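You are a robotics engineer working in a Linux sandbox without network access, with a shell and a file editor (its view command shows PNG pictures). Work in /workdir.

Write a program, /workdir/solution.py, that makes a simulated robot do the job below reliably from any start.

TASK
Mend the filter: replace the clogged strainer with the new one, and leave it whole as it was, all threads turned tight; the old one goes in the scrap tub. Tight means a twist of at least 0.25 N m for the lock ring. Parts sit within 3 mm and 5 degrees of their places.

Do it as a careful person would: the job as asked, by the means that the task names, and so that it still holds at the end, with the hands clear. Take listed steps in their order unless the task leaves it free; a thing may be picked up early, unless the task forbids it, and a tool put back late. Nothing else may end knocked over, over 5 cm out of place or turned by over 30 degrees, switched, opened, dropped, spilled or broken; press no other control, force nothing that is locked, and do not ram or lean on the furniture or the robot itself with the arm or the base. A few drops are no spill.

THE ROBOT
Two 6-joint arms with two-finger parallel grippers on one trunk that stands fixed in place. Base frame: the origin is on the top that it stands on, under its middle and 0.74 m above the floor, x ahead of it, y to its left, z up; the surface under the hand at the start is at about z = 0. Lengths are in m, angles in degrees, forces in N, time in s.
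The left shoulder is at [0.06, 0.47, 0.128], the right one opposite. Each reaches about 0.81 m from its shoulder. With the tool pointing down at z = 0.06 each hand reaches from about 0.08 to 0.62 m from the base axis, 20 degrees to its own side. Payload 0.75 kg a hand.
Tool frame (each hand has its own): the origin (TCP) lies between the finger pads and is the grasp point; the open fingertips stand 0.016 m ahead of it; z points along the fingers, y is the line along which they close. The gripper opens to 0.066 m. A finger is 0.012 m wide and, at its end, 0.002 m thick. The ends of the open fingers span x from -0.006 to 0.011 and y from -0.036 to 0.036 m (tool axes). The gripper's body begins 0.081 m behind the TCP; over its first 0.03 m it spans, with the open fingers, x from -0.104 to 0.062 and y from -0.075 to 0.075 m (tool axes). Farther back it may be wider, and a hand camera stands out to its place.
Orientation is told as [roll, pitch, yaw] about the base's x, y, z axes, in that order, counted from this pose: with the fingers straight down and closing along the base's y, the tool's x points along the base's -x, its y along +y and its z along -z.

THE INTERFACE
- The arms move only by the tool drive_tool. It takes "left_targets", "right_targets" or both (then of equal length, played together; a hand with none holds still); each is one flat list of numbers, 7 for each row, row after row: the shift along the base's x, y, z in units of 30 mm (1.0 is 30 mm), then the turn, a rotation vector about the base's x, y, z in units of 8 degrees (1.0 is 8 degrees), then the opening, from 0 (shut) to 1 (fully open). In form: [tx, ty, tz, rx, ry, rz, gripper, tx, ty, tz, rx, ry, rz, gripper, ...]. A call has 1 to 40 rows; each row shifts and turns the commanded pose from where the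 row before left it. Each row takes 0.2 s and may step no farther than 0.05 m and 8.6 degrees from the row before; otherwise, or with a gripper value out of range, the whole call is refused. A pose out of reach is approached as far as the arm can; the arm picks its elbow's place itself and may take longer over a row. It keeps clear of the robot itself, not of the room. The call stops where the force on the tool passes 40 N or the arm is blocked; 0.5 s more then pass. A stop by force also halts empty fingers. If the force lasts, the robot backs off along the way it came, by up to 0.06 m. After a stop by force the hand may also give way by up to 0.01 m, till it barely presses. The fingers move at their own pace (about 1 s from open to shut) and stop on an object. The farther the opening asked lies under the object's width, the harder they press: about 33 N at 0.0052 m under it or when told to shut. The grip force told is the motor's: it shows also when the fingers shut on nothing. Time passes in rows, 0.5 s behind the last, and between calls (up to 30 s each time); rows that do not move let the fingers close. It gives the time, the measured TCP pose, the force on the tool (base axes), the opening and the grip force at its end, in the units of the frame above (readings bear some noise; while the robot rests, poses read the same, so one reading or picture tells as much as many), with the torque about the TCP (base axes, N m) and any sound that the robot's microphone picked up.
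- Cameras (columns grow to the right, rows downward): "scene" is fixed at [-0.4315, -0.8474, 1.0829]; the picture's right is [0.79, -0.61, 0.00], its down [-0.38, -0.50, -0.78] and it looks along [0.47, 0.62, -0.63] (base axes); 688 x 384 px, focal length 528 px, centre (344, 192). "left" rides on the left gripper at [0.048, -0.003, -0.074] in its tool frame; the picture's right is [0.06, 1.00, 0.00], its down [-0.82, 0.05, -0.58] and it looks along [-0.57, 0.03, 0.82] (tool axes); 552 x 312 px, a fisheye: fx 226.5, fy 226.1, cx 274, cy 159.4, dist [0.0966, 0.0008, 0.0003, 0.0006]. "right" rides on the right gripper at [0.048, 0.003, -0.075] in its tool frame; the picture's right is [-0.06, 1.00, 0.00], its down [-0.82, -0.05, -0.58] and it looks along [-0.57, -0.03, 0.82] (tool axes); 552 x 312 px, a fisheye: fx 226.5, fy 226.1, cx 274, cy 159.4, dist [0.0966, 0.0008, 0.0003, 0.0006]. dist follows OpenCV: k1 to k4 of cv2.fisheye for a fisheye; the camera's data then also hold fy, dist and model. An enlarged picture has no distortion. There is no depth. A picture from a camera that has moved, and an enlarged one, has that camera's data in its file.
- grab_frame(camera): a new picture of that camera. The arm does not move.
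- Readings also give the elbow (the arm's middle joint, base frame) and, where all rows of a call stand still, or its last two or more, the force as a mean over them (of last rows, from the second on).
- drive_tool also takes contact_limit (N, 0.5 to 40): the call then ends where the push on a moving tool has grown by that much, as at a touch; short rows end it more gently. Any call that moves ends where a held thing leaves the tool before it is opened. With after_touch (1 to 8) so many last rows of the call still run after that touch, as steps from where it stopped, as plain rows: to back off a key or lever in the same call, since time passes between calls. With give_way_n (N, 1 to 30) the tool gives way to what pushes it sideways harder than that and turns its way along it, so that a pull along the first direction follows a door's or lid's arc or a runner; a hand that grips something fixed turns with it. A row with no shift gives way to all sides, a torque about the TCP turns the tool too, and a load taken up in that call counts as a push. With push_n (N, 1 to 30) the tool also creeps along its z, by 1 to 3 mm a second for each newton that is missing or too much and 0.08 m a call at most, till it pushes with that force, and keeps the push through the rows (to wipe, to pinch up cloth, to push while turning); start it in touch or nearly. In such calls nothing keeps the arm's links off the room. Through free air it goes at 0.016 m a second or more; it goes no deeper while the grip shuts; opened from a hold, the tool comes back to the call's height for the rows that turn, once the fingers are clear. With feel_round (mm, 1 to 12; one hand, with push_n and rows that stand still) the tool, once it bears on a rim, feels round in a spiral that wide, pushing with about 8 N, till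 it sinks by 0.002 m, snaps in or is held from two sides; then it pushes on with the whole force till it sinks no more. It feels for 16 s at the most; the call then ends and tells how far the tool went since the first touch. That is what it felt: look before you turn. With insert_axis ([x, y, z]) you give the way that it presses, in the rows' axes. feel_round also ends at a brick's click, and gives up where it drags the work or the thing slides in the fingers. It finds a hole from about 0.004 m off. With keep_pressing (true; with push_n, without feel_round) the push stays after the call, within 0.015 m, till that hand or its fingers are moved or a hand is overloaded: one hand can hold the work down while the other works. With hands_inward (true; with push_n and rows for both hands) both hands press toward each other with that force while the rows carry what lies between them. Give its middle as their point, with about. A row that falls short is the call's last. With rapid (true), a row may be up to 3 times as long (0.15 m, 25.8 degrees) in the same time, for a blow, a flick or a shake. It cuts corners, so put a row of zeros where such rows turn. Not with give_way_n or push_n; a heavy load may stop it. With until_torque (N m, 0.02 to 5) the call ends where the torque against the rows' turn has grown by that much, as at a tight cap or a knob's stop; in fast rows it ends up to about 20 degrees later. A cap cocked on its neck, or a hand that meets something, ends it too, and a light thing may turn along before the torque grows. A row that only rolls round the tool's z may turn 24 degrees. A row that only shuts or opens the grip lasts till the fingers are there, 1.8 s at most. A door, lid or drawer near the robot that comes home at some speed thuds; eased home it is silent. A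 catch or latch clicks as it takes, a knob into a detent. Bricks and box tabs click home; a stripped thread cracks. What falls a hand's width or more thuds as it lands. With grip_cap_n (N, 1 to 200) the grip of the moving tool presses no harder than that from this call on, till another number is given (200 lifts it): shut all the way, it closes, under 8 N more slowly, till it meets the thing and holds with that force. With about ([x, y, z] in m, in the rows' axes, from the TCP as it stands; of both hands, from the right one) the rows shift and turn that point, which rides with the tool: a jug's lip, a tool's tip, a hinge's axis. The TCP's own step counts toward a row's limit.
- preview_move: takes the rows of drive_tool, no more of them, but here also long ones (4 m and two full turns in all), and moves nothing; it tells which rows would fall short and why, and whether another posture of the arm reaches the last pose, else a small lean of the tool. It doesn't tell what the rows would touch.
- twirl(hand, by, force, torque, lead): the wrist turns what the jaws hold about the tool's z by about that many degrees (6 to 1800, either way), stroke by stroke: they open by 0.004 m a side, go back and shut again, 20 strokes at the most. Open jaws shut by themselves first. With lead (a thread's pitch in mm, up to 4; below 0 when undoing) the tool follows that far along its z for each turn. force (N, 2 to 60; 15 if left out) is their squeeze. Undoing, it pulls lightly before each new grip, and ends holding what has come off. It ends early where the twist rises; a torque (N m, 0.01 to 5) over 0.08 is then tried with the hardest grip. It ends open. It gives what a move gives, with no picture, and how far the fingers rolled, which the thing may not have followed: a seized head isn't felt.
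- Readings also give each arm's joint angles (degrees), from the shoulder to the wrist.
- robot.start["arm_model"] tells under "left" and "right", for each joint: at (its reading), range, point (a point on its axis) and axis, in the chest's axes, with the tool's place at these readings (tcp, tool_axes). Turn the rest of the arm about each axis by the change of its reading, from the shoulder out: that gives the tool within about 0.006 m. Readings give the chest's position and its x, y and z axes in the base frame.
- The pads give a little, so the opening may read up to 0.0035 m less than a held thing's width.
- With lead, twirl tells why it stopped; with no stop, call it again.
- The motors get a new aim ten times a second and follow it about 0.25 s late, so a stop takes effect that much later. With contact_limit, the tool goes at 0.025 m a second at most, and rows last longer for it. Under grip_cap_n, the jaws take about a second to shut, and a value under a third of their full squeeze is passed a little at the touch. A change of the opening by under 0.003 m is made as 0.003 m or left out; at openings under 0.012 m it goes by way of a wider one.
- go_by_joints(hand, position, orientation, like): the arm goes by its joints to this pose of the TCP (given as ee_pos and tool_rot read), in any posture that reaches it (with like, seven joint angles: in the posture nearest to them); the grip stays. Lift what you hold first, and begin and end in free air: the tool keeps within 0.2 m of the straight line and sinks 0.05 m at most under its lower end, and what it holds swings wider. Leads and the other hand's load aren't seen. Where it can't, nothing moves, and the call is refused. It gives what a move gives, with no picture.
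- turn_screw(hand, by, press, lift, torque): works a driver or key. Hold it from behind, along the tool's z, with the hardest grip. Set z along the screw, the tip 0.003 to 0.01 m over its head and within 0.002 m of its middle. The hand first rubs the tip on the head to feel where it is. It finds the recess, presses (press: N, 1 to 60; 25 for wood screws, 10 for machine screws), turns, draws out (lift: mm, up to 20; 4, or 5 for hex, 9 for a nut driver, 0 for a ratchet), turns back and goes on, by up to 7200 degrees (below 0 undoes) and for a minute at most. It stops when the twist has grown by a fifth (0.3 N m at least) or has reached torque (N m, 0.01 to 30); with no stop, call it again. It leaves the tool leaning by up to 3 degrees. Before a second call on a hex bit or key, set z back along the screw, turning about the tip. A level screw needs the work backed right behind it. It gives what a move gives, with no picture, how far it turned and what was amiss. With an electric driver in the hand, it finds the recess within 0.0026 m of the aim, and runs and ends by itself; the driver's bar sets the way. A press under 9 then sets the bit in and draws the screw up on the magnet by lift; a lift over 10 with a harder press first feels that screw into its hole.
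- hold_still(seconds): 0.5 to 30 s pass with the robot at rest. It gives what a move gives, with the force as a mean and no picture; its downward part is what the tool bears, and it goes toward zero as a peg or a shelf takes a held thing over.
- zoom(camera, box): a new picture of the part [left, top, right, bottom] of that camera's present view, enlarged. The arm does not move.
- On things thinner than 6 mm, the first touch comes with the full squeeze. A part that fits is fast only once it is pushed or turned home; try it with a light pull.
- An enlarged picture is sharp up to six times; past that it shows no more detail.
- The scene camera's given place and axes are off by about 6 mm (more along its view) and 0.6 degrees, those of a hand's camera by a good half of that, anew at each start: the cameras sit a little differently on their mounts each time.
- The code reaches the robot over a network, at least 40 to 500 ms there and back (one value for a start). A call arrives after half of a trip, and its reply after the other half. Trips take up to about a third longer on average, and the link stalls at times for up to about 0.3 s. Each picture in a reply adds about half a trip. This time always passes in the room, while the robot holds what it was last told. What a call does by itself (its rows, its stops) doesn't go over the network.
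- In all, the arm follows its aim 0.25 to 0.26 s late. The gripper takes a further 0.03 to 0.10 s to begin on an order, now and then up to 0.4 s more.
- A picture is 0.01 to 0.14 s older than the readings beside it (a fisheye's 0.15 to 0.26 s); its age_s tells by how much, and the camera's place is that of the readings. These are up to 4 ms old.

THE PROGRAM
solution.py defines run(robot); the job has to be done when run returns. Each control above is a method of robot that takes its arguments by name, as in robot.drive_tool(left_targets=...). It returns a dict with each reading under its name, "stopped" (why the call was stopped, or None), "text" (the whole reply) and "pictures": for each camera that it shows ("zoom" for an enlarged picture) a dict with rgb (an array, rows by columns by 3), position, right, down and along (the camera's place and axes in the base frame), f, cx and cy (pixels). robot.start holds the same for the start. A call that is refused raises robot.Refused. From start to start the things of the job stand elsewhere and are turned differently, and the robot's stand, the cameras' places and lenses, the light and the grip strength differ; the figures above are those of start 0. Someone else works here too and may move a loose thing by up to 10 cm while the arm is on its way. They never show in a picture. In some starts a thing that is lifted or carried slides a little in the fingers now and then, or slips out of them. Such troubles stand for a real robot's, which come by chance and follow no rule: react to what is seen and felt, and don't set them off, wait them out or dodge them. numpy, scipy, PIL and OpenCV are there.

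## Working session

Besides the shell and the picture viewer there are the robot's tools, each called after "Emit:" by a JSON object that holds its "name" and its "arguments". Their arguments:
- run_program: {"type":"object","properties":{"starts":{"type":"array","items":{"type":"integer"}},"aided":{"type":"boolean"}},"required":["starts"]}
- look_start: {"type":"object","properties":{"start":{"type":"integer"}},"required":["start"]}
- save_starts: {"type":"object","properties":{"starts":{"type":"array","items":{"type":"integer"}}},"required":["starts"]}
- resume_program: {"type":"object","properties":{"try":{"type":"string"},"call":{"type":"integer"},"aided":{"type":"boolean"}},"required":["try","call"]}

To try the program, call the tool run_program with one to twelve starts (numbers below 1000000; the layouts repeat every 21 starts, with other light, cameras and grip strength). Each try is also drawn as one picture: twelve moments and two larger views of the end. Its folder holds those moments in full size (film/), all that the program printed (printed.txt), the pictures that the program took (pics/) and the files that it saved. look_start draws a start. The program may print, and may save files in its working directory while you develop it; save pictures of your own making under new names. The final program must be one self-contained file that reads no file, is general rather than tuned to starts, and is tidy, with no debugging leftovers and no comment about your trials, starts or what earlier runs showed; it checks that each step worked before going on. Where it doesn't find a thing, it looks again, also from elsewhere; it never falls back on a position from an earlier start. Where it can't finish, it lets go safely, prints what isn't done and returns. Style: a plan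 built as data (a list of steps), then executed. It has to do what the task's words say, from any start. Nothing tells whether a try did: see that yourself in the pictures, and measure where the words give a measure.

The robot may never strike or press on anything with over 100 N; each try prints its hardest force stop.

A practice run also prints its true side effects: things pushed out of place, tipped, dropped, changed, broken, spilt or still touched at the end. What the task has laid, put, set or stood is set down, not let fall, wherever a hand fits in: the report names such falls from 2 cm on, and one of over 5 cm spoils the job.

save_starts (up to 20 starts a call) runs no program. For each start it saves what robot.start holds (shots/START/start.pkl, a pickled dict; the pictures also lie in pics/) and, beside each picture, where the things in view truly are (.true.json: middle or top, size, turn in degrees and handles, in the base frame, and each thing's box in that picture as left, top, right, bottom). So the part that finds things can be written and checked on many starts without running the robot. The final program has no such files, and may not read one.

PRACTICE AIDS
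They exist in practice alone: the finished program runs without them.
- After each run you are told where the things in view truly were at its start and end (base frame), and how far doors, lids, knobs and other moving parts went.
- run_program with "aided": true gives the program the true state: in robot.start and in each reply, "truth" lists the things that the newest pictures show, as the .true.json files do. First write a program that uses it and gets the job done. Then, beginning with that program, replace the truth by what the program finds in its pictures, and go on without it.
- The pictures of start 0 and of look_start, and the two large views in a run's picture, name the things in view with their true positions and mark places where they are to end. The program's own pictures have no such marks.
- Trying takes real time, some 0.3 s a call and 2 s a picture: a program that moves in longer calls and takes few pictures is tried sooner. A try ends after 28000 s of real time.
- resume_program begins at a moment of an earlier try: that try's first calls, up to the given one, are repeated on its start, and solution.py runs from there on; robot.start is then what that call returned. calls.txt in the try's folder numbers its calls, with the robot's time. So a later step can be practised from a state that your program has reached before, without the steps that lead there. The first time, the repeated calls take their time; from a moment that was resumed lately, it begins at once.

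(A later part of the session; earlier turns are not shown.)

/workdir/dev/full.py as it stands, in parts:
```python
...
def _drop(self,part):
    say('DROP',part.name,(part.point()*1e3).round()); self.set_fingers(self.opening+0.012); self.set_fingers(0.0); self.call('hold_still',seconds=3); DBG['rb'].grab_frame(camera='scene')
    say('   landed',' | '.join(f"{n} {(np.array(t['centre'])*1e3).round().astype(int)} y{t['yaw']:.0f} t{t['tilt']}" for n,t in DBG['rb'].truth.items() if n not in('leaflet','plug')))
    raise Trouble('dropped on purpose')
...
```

View /workdir/w/a.png

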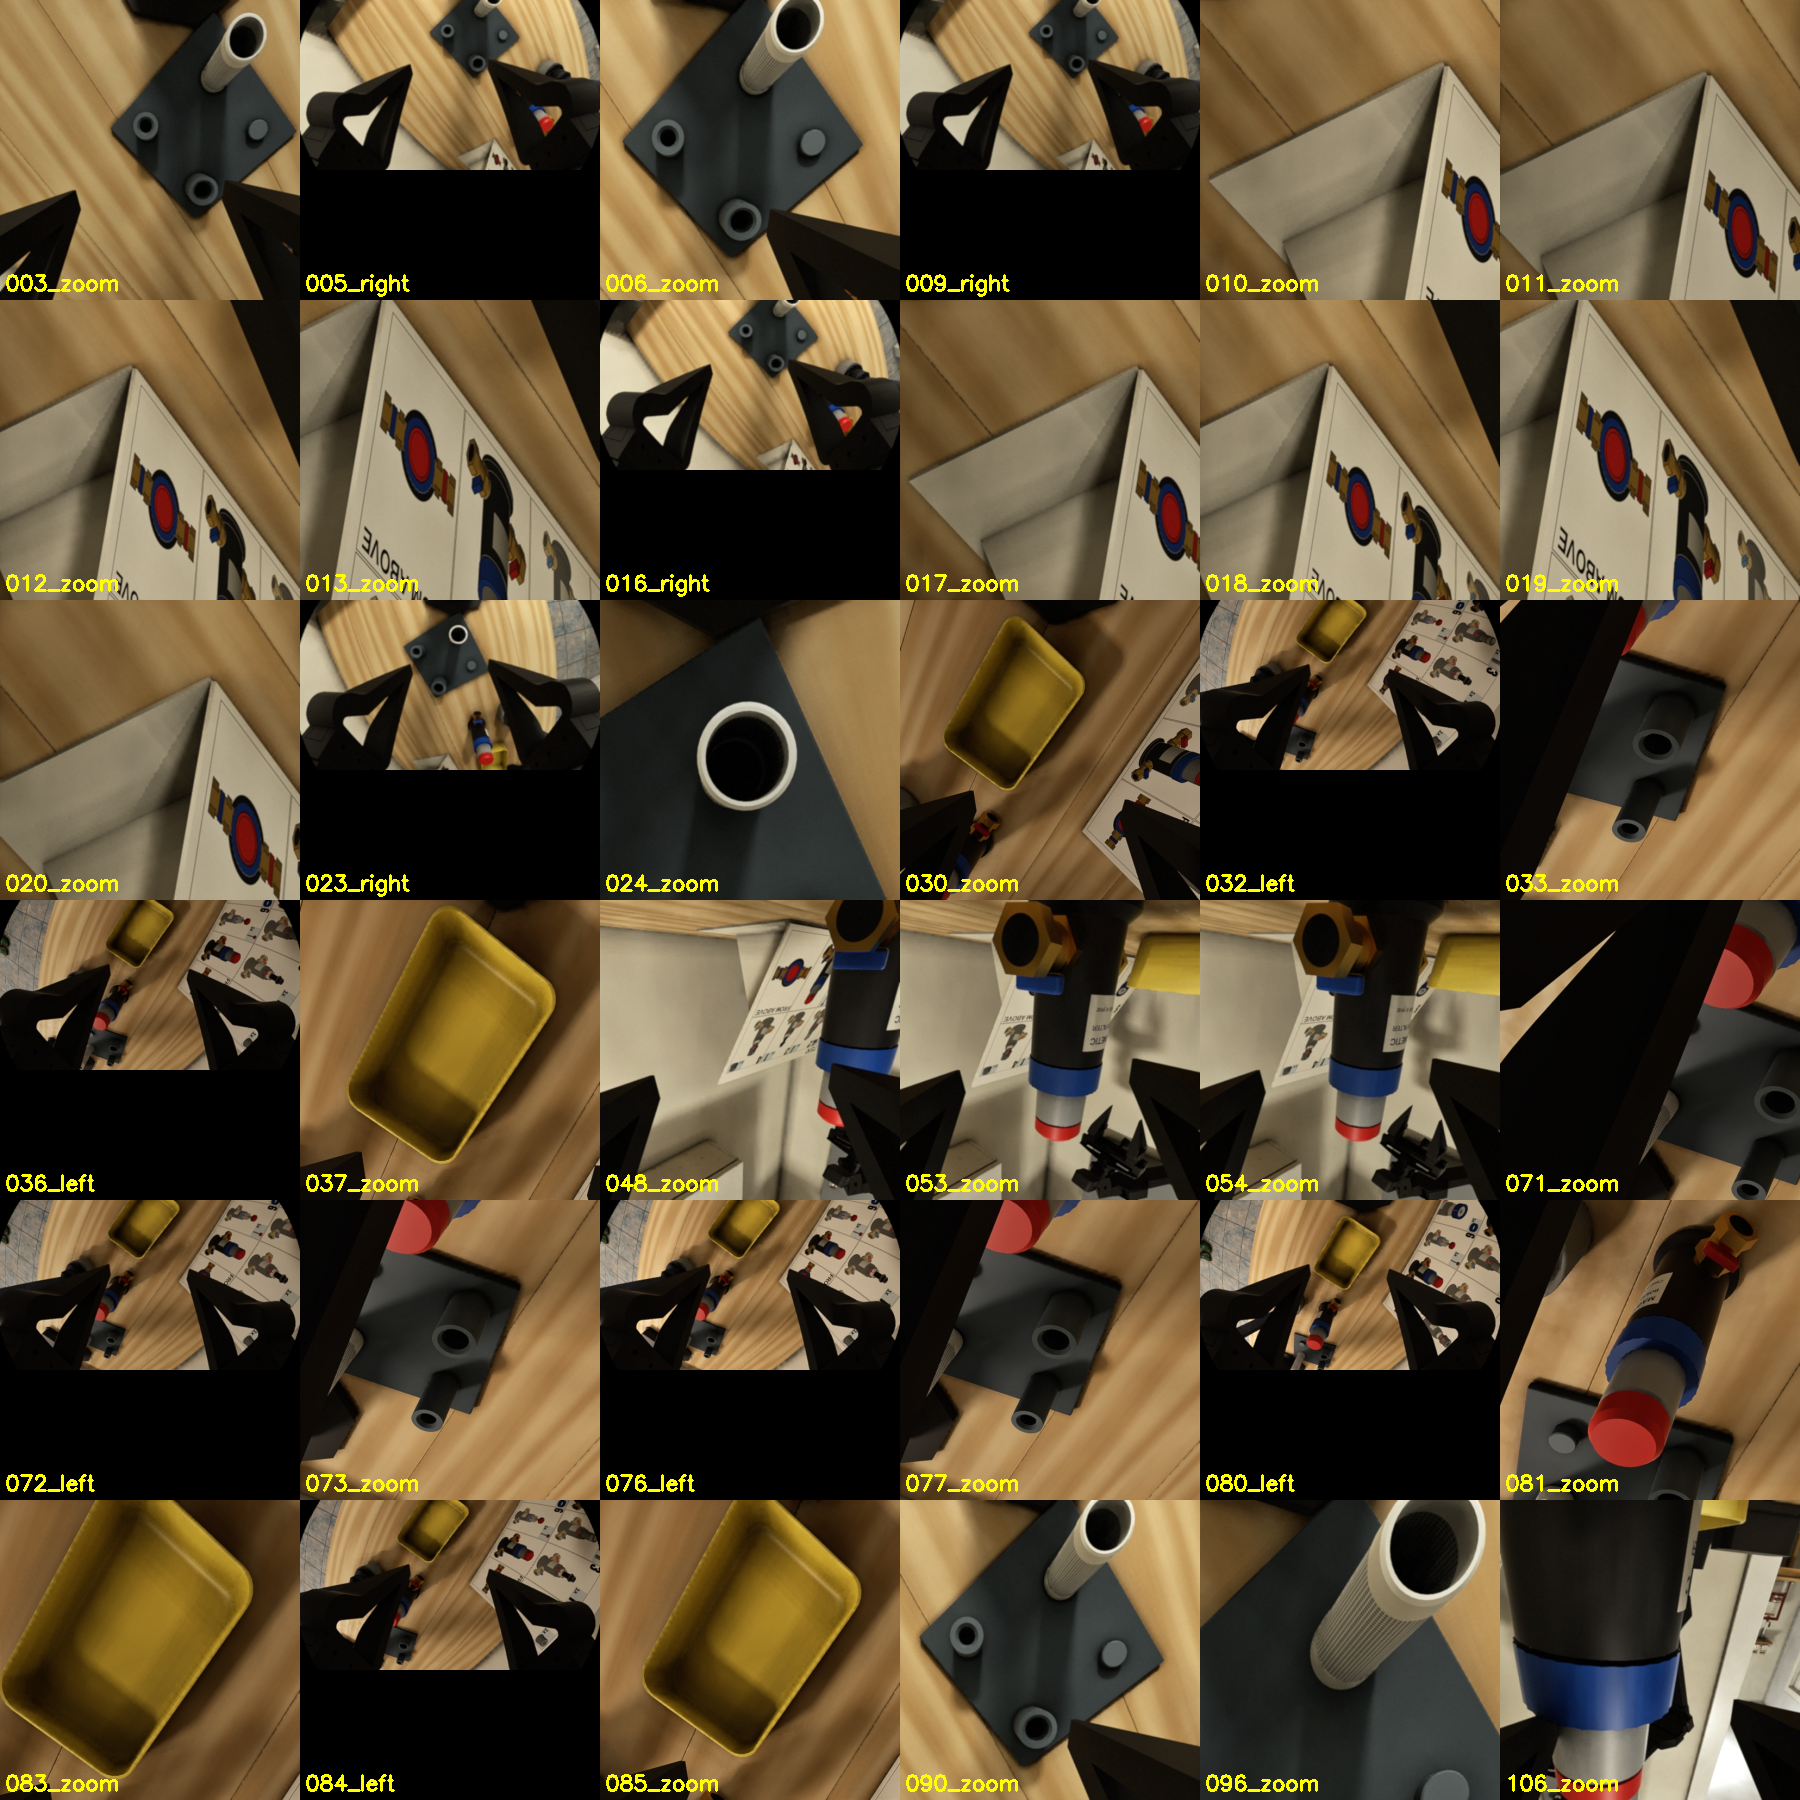

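```bash
cd /workdir; awk '$2>255 && $2<345 {print $1,$2,$4}' runs/053_start96/calls.txt | grep -v preview | tr '\n' ';'; python3 - <<'E'
import glob,cv2,numpy as np,json
calls=[l.split() for l in open('runs/053_start96/calls.txt') if l[0].isdigit()]
pc=[c for c in calls if c[3] in('zoom','grab_frame')]
fs=sorted(glob.glob('runs/053_start96/pics/*.png'))[3:]
ims=[]
for f,c in zip(fs,pc):
    if 255<float(c[1])<372:
        im=cv2.imread(f); im=cv2.resize(im,(400,400 if im.shape[0]>400 else 226),interpolation=cv2.INTER_AREA); im=np.pad(im,((0,400-im.shape[0]),(0,0),(0,0))); cv2.putText(im,f"c{c[0]} {c[1]}s",(5,390),0,0.8,(0,255,255),2); ims.append(im)
ims+=[ims[0]*0]*(-len(ims)%4)
cv2.imwrite('w/a.png',np.vstack([np.hstack(ims[i:i+4]) for i in range(0,len(ims),4)]))
E
```

```text
132 258.8 drive_tool;134 259.8 drive_tool;136 268.2 drive_tool;137 269.7 go_by_joints;139 277.3 drive_tool;140 278.3 drive_tool;141 278.5 zoom;142 280.0 drive_tool;143 280.1 zoom;144 282.0 drive_tool;145 282.2 zoom;146 284.0 drive_tool;147 285.2 drive_tool;148 286.7 drive_tool;149 286.8 zoom;150 288.9 drive_tool;151 290.8 drive_tool;153 296.6 drive_tool;154 296.7 zoom;155 298.6 hold_still;156 299.5 drive_tool;157 300.5 drive_tool;158 302.2 hold_still;160 307.6 drive_tool;162 310.2 drive_tool;163 310.4 zoom;164 312.5 drive_tool;165 312.6 zoom;166 315.1 drive_tool;168 318.0 drive_tool;169 318.2 zoom;171 321.5 drive_tool;173 329.2 drive_tool;174 330.8 go_by_joints;176 333.8 drive_tool;177 335.0 drive_tool;178 335.1 zoom;179 337.3 zoom;180 341.0 hold_still;181 341.8 drive_tool;182 342.9 drive_tool;183 344.5 hold_still;
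```

View /workdir/w/a.png

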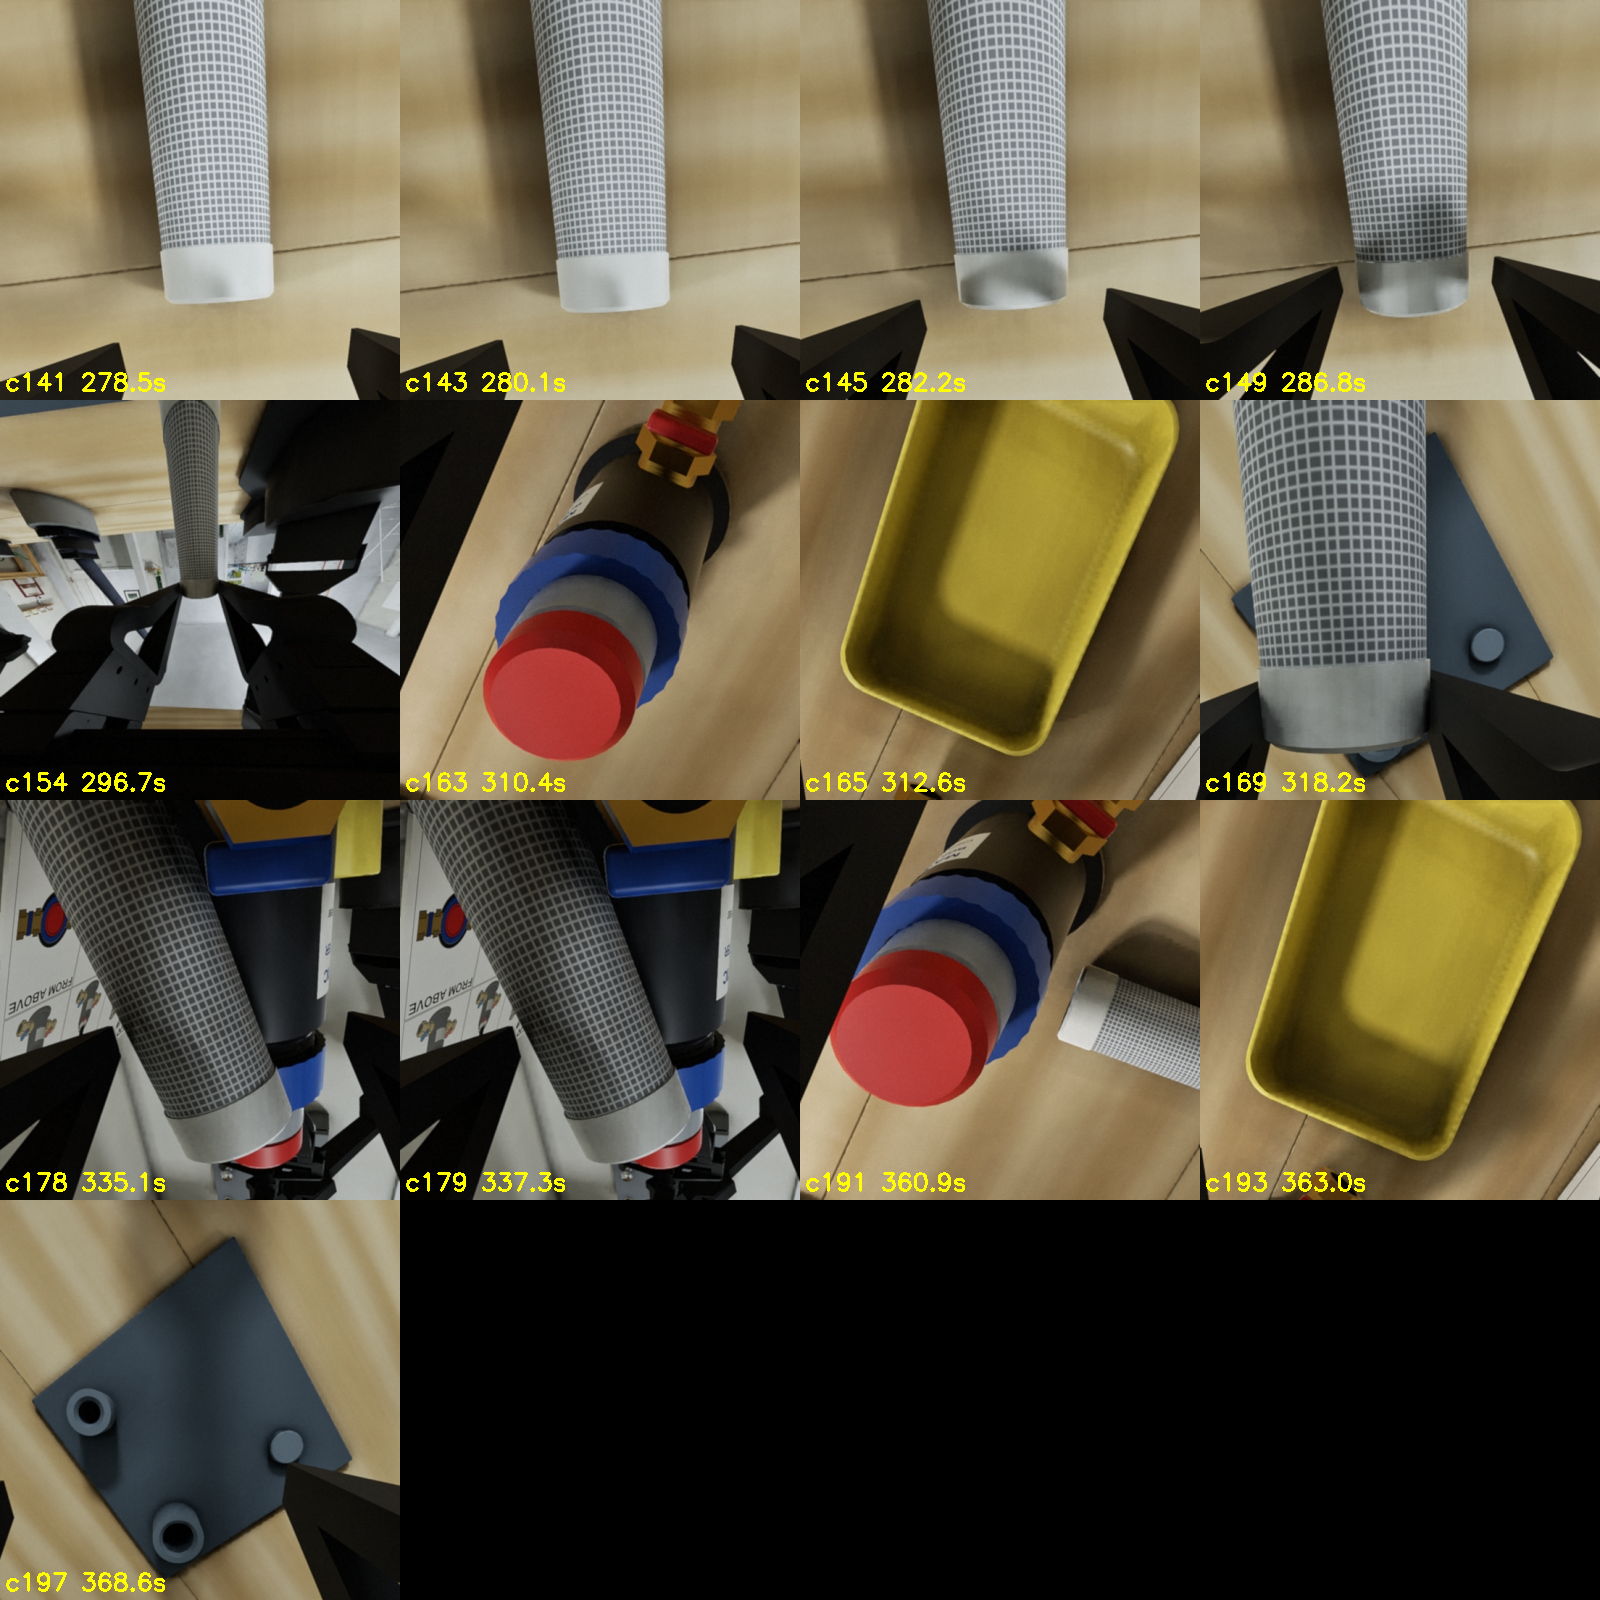

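```bash
cd /workdir; wc -l src/*.py; cat src/5cell.py
```

```text
  141 src/1geo.py
  133 src/2shapes.py
   27 src/2zparts.py
  302 src/3sight.py
  317 src/4arm.py
  239 src/5cell.py
  645 src/6job.py
 1804 total


# ------------------------------------------------------------------------------- the workplace

BETWEEN_FINGERS = [150, 20, 400, 160]
# Places to look from and to wait at: x, y, facing and lean.
LOOKOUTS = {
    "left": [(0.20, 0.21, -65, -15), (0.15, 0.28, -70, -15), (0.22, 0.09, -65, 0),
             (0.10, 0.17, -85, -15), (0.32, 0.20, -45, 0), (0.20, 0.30, 0, -15)],
    "right": [(0.25, -0.25, 55, -15), (0.14, -0.27, 70, -15), (0.27, -0.14, 55, 0),
              (0.10, -0.17, 85, -15), (0.37, -0.28, 35, 0), (0.32, -0.40, 15, -15)],
}
RESTS = {"left": (0.20, 0.33, -85, 0), "right": (0.25, -0.34, 90, 0)}
FIELD = 110 * MM
# The joints that can raise a hand on its way, with their costs, and by how many degrees.
LIFTERS, RISES = {1: 0.0, 2: 1.0}, (0, 7, 14, 26)
ROOM = 25 * MM
NUDGE, SHIFTED = doubt(0.7, 0.7, 0.7, 0.4, 0.4, 0.4), doubt(6, 6, 4, 3, 3, 3)
LYING = doubt(6, 25, 25, 8, 5)

# How to search for a thing: its signs, each a list of (solid, its height, its paints), the poses
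# it may rest in, their spread when upright, in how many turns it looks alike, and how much of its
# outline must show.
Search = namedtuple("Search", "signs rests spread turns proof", defaults=[1, SURE])


def lookout(x, y, facing, lean):
    return tool_pose((x, y, 0.3), facing * DEG, lean * DEG)


class Cell:
    """Both arms and all that is known of the things around them."""

    def __init__(self, robot):
        self.robot, self.belief = robot, Belief()
        self.arms = {}
        self.arms.update({side: Arm(robot, self.belief, side, self.arms) for side in ("left", "right")})
        self.things, self.searches, self.missing = {}, {}, set()
        self.unseen = set()  # rooms to keep out of, which are not looked for in pictures

    def add(self, name, solids, parent=None, place=(0, 0, 0), spread=doubt(0), search=None):
        """A new thing, at a place (mm) on its parent; one that stands free is missing till it is found."""
        thing = self.things[name] = Thing(self.belief, name, solids)
        thing.put(frame(np.array(place) * MM), spread, self.things.get(parent))
        if search:
            self.searches[thing] = search
            if not parent:
                self.missing.add(thing)
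        return thing

    def other(self, arm):
        return next(other for other in self.arms.values() if other is not arm)

    def present(self):
        return [thing for thing in self.things.values() if not self.missing & set(thing.lineage())]

    def visible(self):
        return [thing for thing in self.present() if thing not in self.unseen]

    def family(self, head):
        """The thing or hand's riders, after the thing itself."""
        riders = [thing for thing in self.present() if head in thing.lineage()[1:]]
        return [head] * isinstance(head, Thing) + riders

    # Looking

    def picture(self, arm, points=None):
        """An enlarged picture of the hand's camera, round the points or between the fingers."""
        box = BETWEEN_FINGERS
        if points is not None:
            seen = carry(inverse(arm.camera()), points)
            middle = unit(unit(seen).mean(0)) * np.median(length(seen))
            field = [middle + FIELD / 2 * level(angle) for angle in np.arange(4) * 90 * DEG]
            pixels = arm.lens.pixels(np.vstack([seen, field]))
            low = np.clip(pixels.min(0) - 8, 0, arm.lens.size - 40)
            box = [int(x) for x in (*low, *np.clip(pixels.max(0) + 8, low + 40, arm.lens.size))]
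        return View(self.robot.zoom(camera=arm.side, box=box)["pictures"]["zoom"])

    def outlines(self, *heads):
        return np.vstack([carry(thing.pose(), thing.cloud) for head in heads
                          for thing in self.family(head) if thing not in self.unseen])

    def match(self, arm, view, things, good, tries=3):
        """How well the view shows the things; above `good`, what is known of them is updated."""
        things = [thing for thing in things if thing not in self.unseen]
        if not things:
            return 0.0
        others = self.visible() + arm.fingers + self.other(arm).fingers
        others = [thing for thing in others if thing not in things]
        return fit(self.belief, view, arm, things, others, good, tries)

    def unsettle(self, head):
        """Allow that a thing has been nudged, and that the loose parts in it have shifted."""
        self.belief.loosen(head.name, NUDGE)
        for rider in self.family(head)[1:]:
            if rider in self.searches:
                self.belief.fade(rider.name, 0.8)

    def mistrust(self):
        """Allow that the arms' errors and the places of the free things were misjudged."""
        for side in self.arms:
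            self.belief.loosen(side + " joints", self.belief.spread[side + " joints"] / 2)
        for thing in self.present():
            if not thing.parent:
                self.belief.loosen(thing.name, SHIFTED)

    def look(self, arm, *heads, good=LIKELY, around=()):
        """Whether one new picture shows each of these things about where it is thought to be."""
        view, seen = self.picture(arm, self.outlines(*around or heads)), []
        for head in heads:
            self.unsettle(head)
            seen.append(self.match(arm, view, self.family(head), good) > good)
        return all(seen)

    def seems_raised(self, arm, thing, rise):
        """Whether the colours in a new picture fit a thing better at this rise than where it is expected."""
        view = self.picture(arm, self.outlines(thing.parent))
        self.match(arm, view, [thing.parent], LIKELY)
        shown, paintings = self.visible() + arm.fingers, []
        for step in (rise, -rise):
            paintings.append(first_hits(as_seen(arm.camera(), shown), view.grid()[0])[3])
            thing.nudge(step)
        telling = paintings[0] != paintings[1]
        misfits = view.misfits()[2::4, 2::4].reshape(len(telling), -1)
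        expected, raised = (misfits[telling, painting[telling]].sum() for painting in paintings)
        say("raised?", thing.name, np.round(np.array([expected, raised]) / max(1, telling.sum()), 2), telling.sum())
        return telling.sum() > 60 and raised < 0.85 * expected

    def spot(self, arm, thing):
        """Search the hand's present view for a thing."""
        view = View(self.robot.grab_frame(camera=arm.side)["pictures"][arm.side])
        camera, search = arm.camera(), self.searches[thing]
        self.missing.add(thing)
        tall = [other for other in self.visible() if np.ptp(other.box[:, 2]) > 0.1]
        near = as_seen(camera, arm.fingers + self.family(arm) + tall)
        self.missing.discard(thing)
        for sign in search.signs:
            marks = [(solid, height, painted_share(view, near, paints)) for solid, height, paints in sign]
            for pose in guesses(view, camera, marks, search.rests)[:4]:
                before = self.belief.mean.copy(), self.belief.cov.copy()
                if self.confirm(arm, thing, pose):
                    return True
                self.belief.mean, self.belief.cov = before
        self.missing.add(thing)
        return False

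    def confirm(self, arm, thing, pose):
        """Whether a close picture shows the thing near this pose; its riders tell how it is turned."""
        search, riders = self.searches[thing], self.family(thing)[1:]
        thing.put(pose, search.spread if upright(pose) else LYING, pivot=thing.box[:, 2].mean())
        points = self.outlines(thing)
        view = self.picture(arm, np.vstack([points + 12 * MM, points - 12 * MM]))
        if search.turns > 1:
            if self.match(arm, view, [thing], SURE, 8) < SURE:
                return False
            merits = []
            for _ in range(search.turns):
                merits.append(self.match(arm, view, riders, np.inf, 0))
                thing.nudge(spin=2 * np.pi / search.turns)
            thing.nudge(spin=2 * np.pi / search.turns * np.argmax(merits))
            if max(merits) < sorted(merits)[-2] + 0.08:
                return False
        elif riders and self.match(arm, view, [thing] + riders, LIKELY, 8) > LIKELY:
            for rider in riders:
                self.match(arm, view, [rider], SURE, 6)
        return self.match(arm, view, [thing] + riders, search.proof) > search.proof

    def find(self, arm, thing):
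        """Search from where the hand is, then from one lookout after another."""
        if self.spot(arm, thing):
            return
        for searcher in (arm, self.other(arm)):
            for place in LOOKOUTS[searcher.side]:
                self.travel(searcher, lookout(*place))
                if self.spot(searcher, thing):
                    return
            self.travel(searcher, lookout(*RESTS[searcher.side]))
        raise Trouble(f"the {thing.name} is nowhere to be seen")

    # Keeping clear

    def obstacles(self, arm, spared=()):
        """The solids of each thing in a hand's way, with the base frame in that thing's frame."""
        other = self.other(arm)
        things = [thing for thing in self.present() + other.fingers
                  if thing not in spared and thing not in self.family(arm)]
        return [(thing.solids, inverse(thing.pose())) for thing in things] + [(HAND, inverse(other.pose()))]

    def load_cloud(self, arm):
        held = self.family(arm)
        return carry(inverse(arm.pose()), self.outlines(held[0])) if held else np.zeros((0, 3))

    def travel(self, arm, pose, speed=0.03):
        """Go to a pose joint by joint, with the arm raised or by way of its rest if things require."""
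        start, goal = arm.angles + arm.misreading(arm.weight), arm.posture(pose)
        if goal is None:
            raise Trouble(f"the {arm.side} arm cannot reach there")
        cloud = np.vstack([hand_cloud(arm.opening), self.load_cloud(arm)])
        obstacles, rest = self.obstacles(arm), arm.posture(lookout(*RESTS[arm.side]))
        detours = []
        for joint, up, down, via in product(LIFTERS, RISES, RISES, ([], [rest])):
            lift = np.eye(6)[joint] * DEG
            effort = LIFTERS[joint] + 0.1 * (up + down) + 4 * len(via)
            detours.append((effort, [start - lift * up, *via, goal - lift * down]))
        best = np.inf, None
        for effort, detour in sorted(detours, key=lambda option: option[0]):
            if effort + 0.7 > best[0]:
                break
            path = [first + share * (last - first) for first, last in zip([start, *detour], [*detour, goal])
                    for share in eased(arm.stretch(first, last) / speed) if (first != last).any()]
            free = [arm.elbow_free(angles) for angles in [start] + path]
            if free != sorted(free):
                continue
            gaps = np.array([clearances(carry(arm.chain(angles)[0], cloud), obstacles)
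                             for angles in [start] + path])
            wanted, least = gaps[[0, -1]].min(0) - 3 * MM, gaps.min(0)
            cost = effort + 1e4 * (((ROOM - gaps) ** 2).sum() + (wanted - least).max().clip(0))
            if cost < best[0] and (least >= wanted.clip(None, 0)).all():
                best = cost, path
        if best[1] is None:
            raise Trouble(f"the {arm.side} hand has no free way")
        arm.follow([angles - arm.misreading(arm.load(angles)) for angles in best[1]])


def hand_cloud(opening):
    fingers = [solid.cloud + (0, side * opening / 2, 0) for side in FINGERS for solid in FINGERS[side]]
    return np.vstack([solid.cloud for solid in HAND] + fingers)


def clearances(points, obstacles):
    """The least distance from the points to the table and to each obstacle, up to ROOM."""
    gaps = [min(ROOM, points[:, 2].min())]
    for solids, base in obstacles:
        own, least = carry(base, points), ROOM
        for solid in solids:
            near = own[((own > solid.box.min(0) - ROOM) & (own < solid.box.max(0) + ROOM)).all(1)]
            least = solid.distance(near).min(initial=least)
        gaps.append(least)
    return np.array(gaps)
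```

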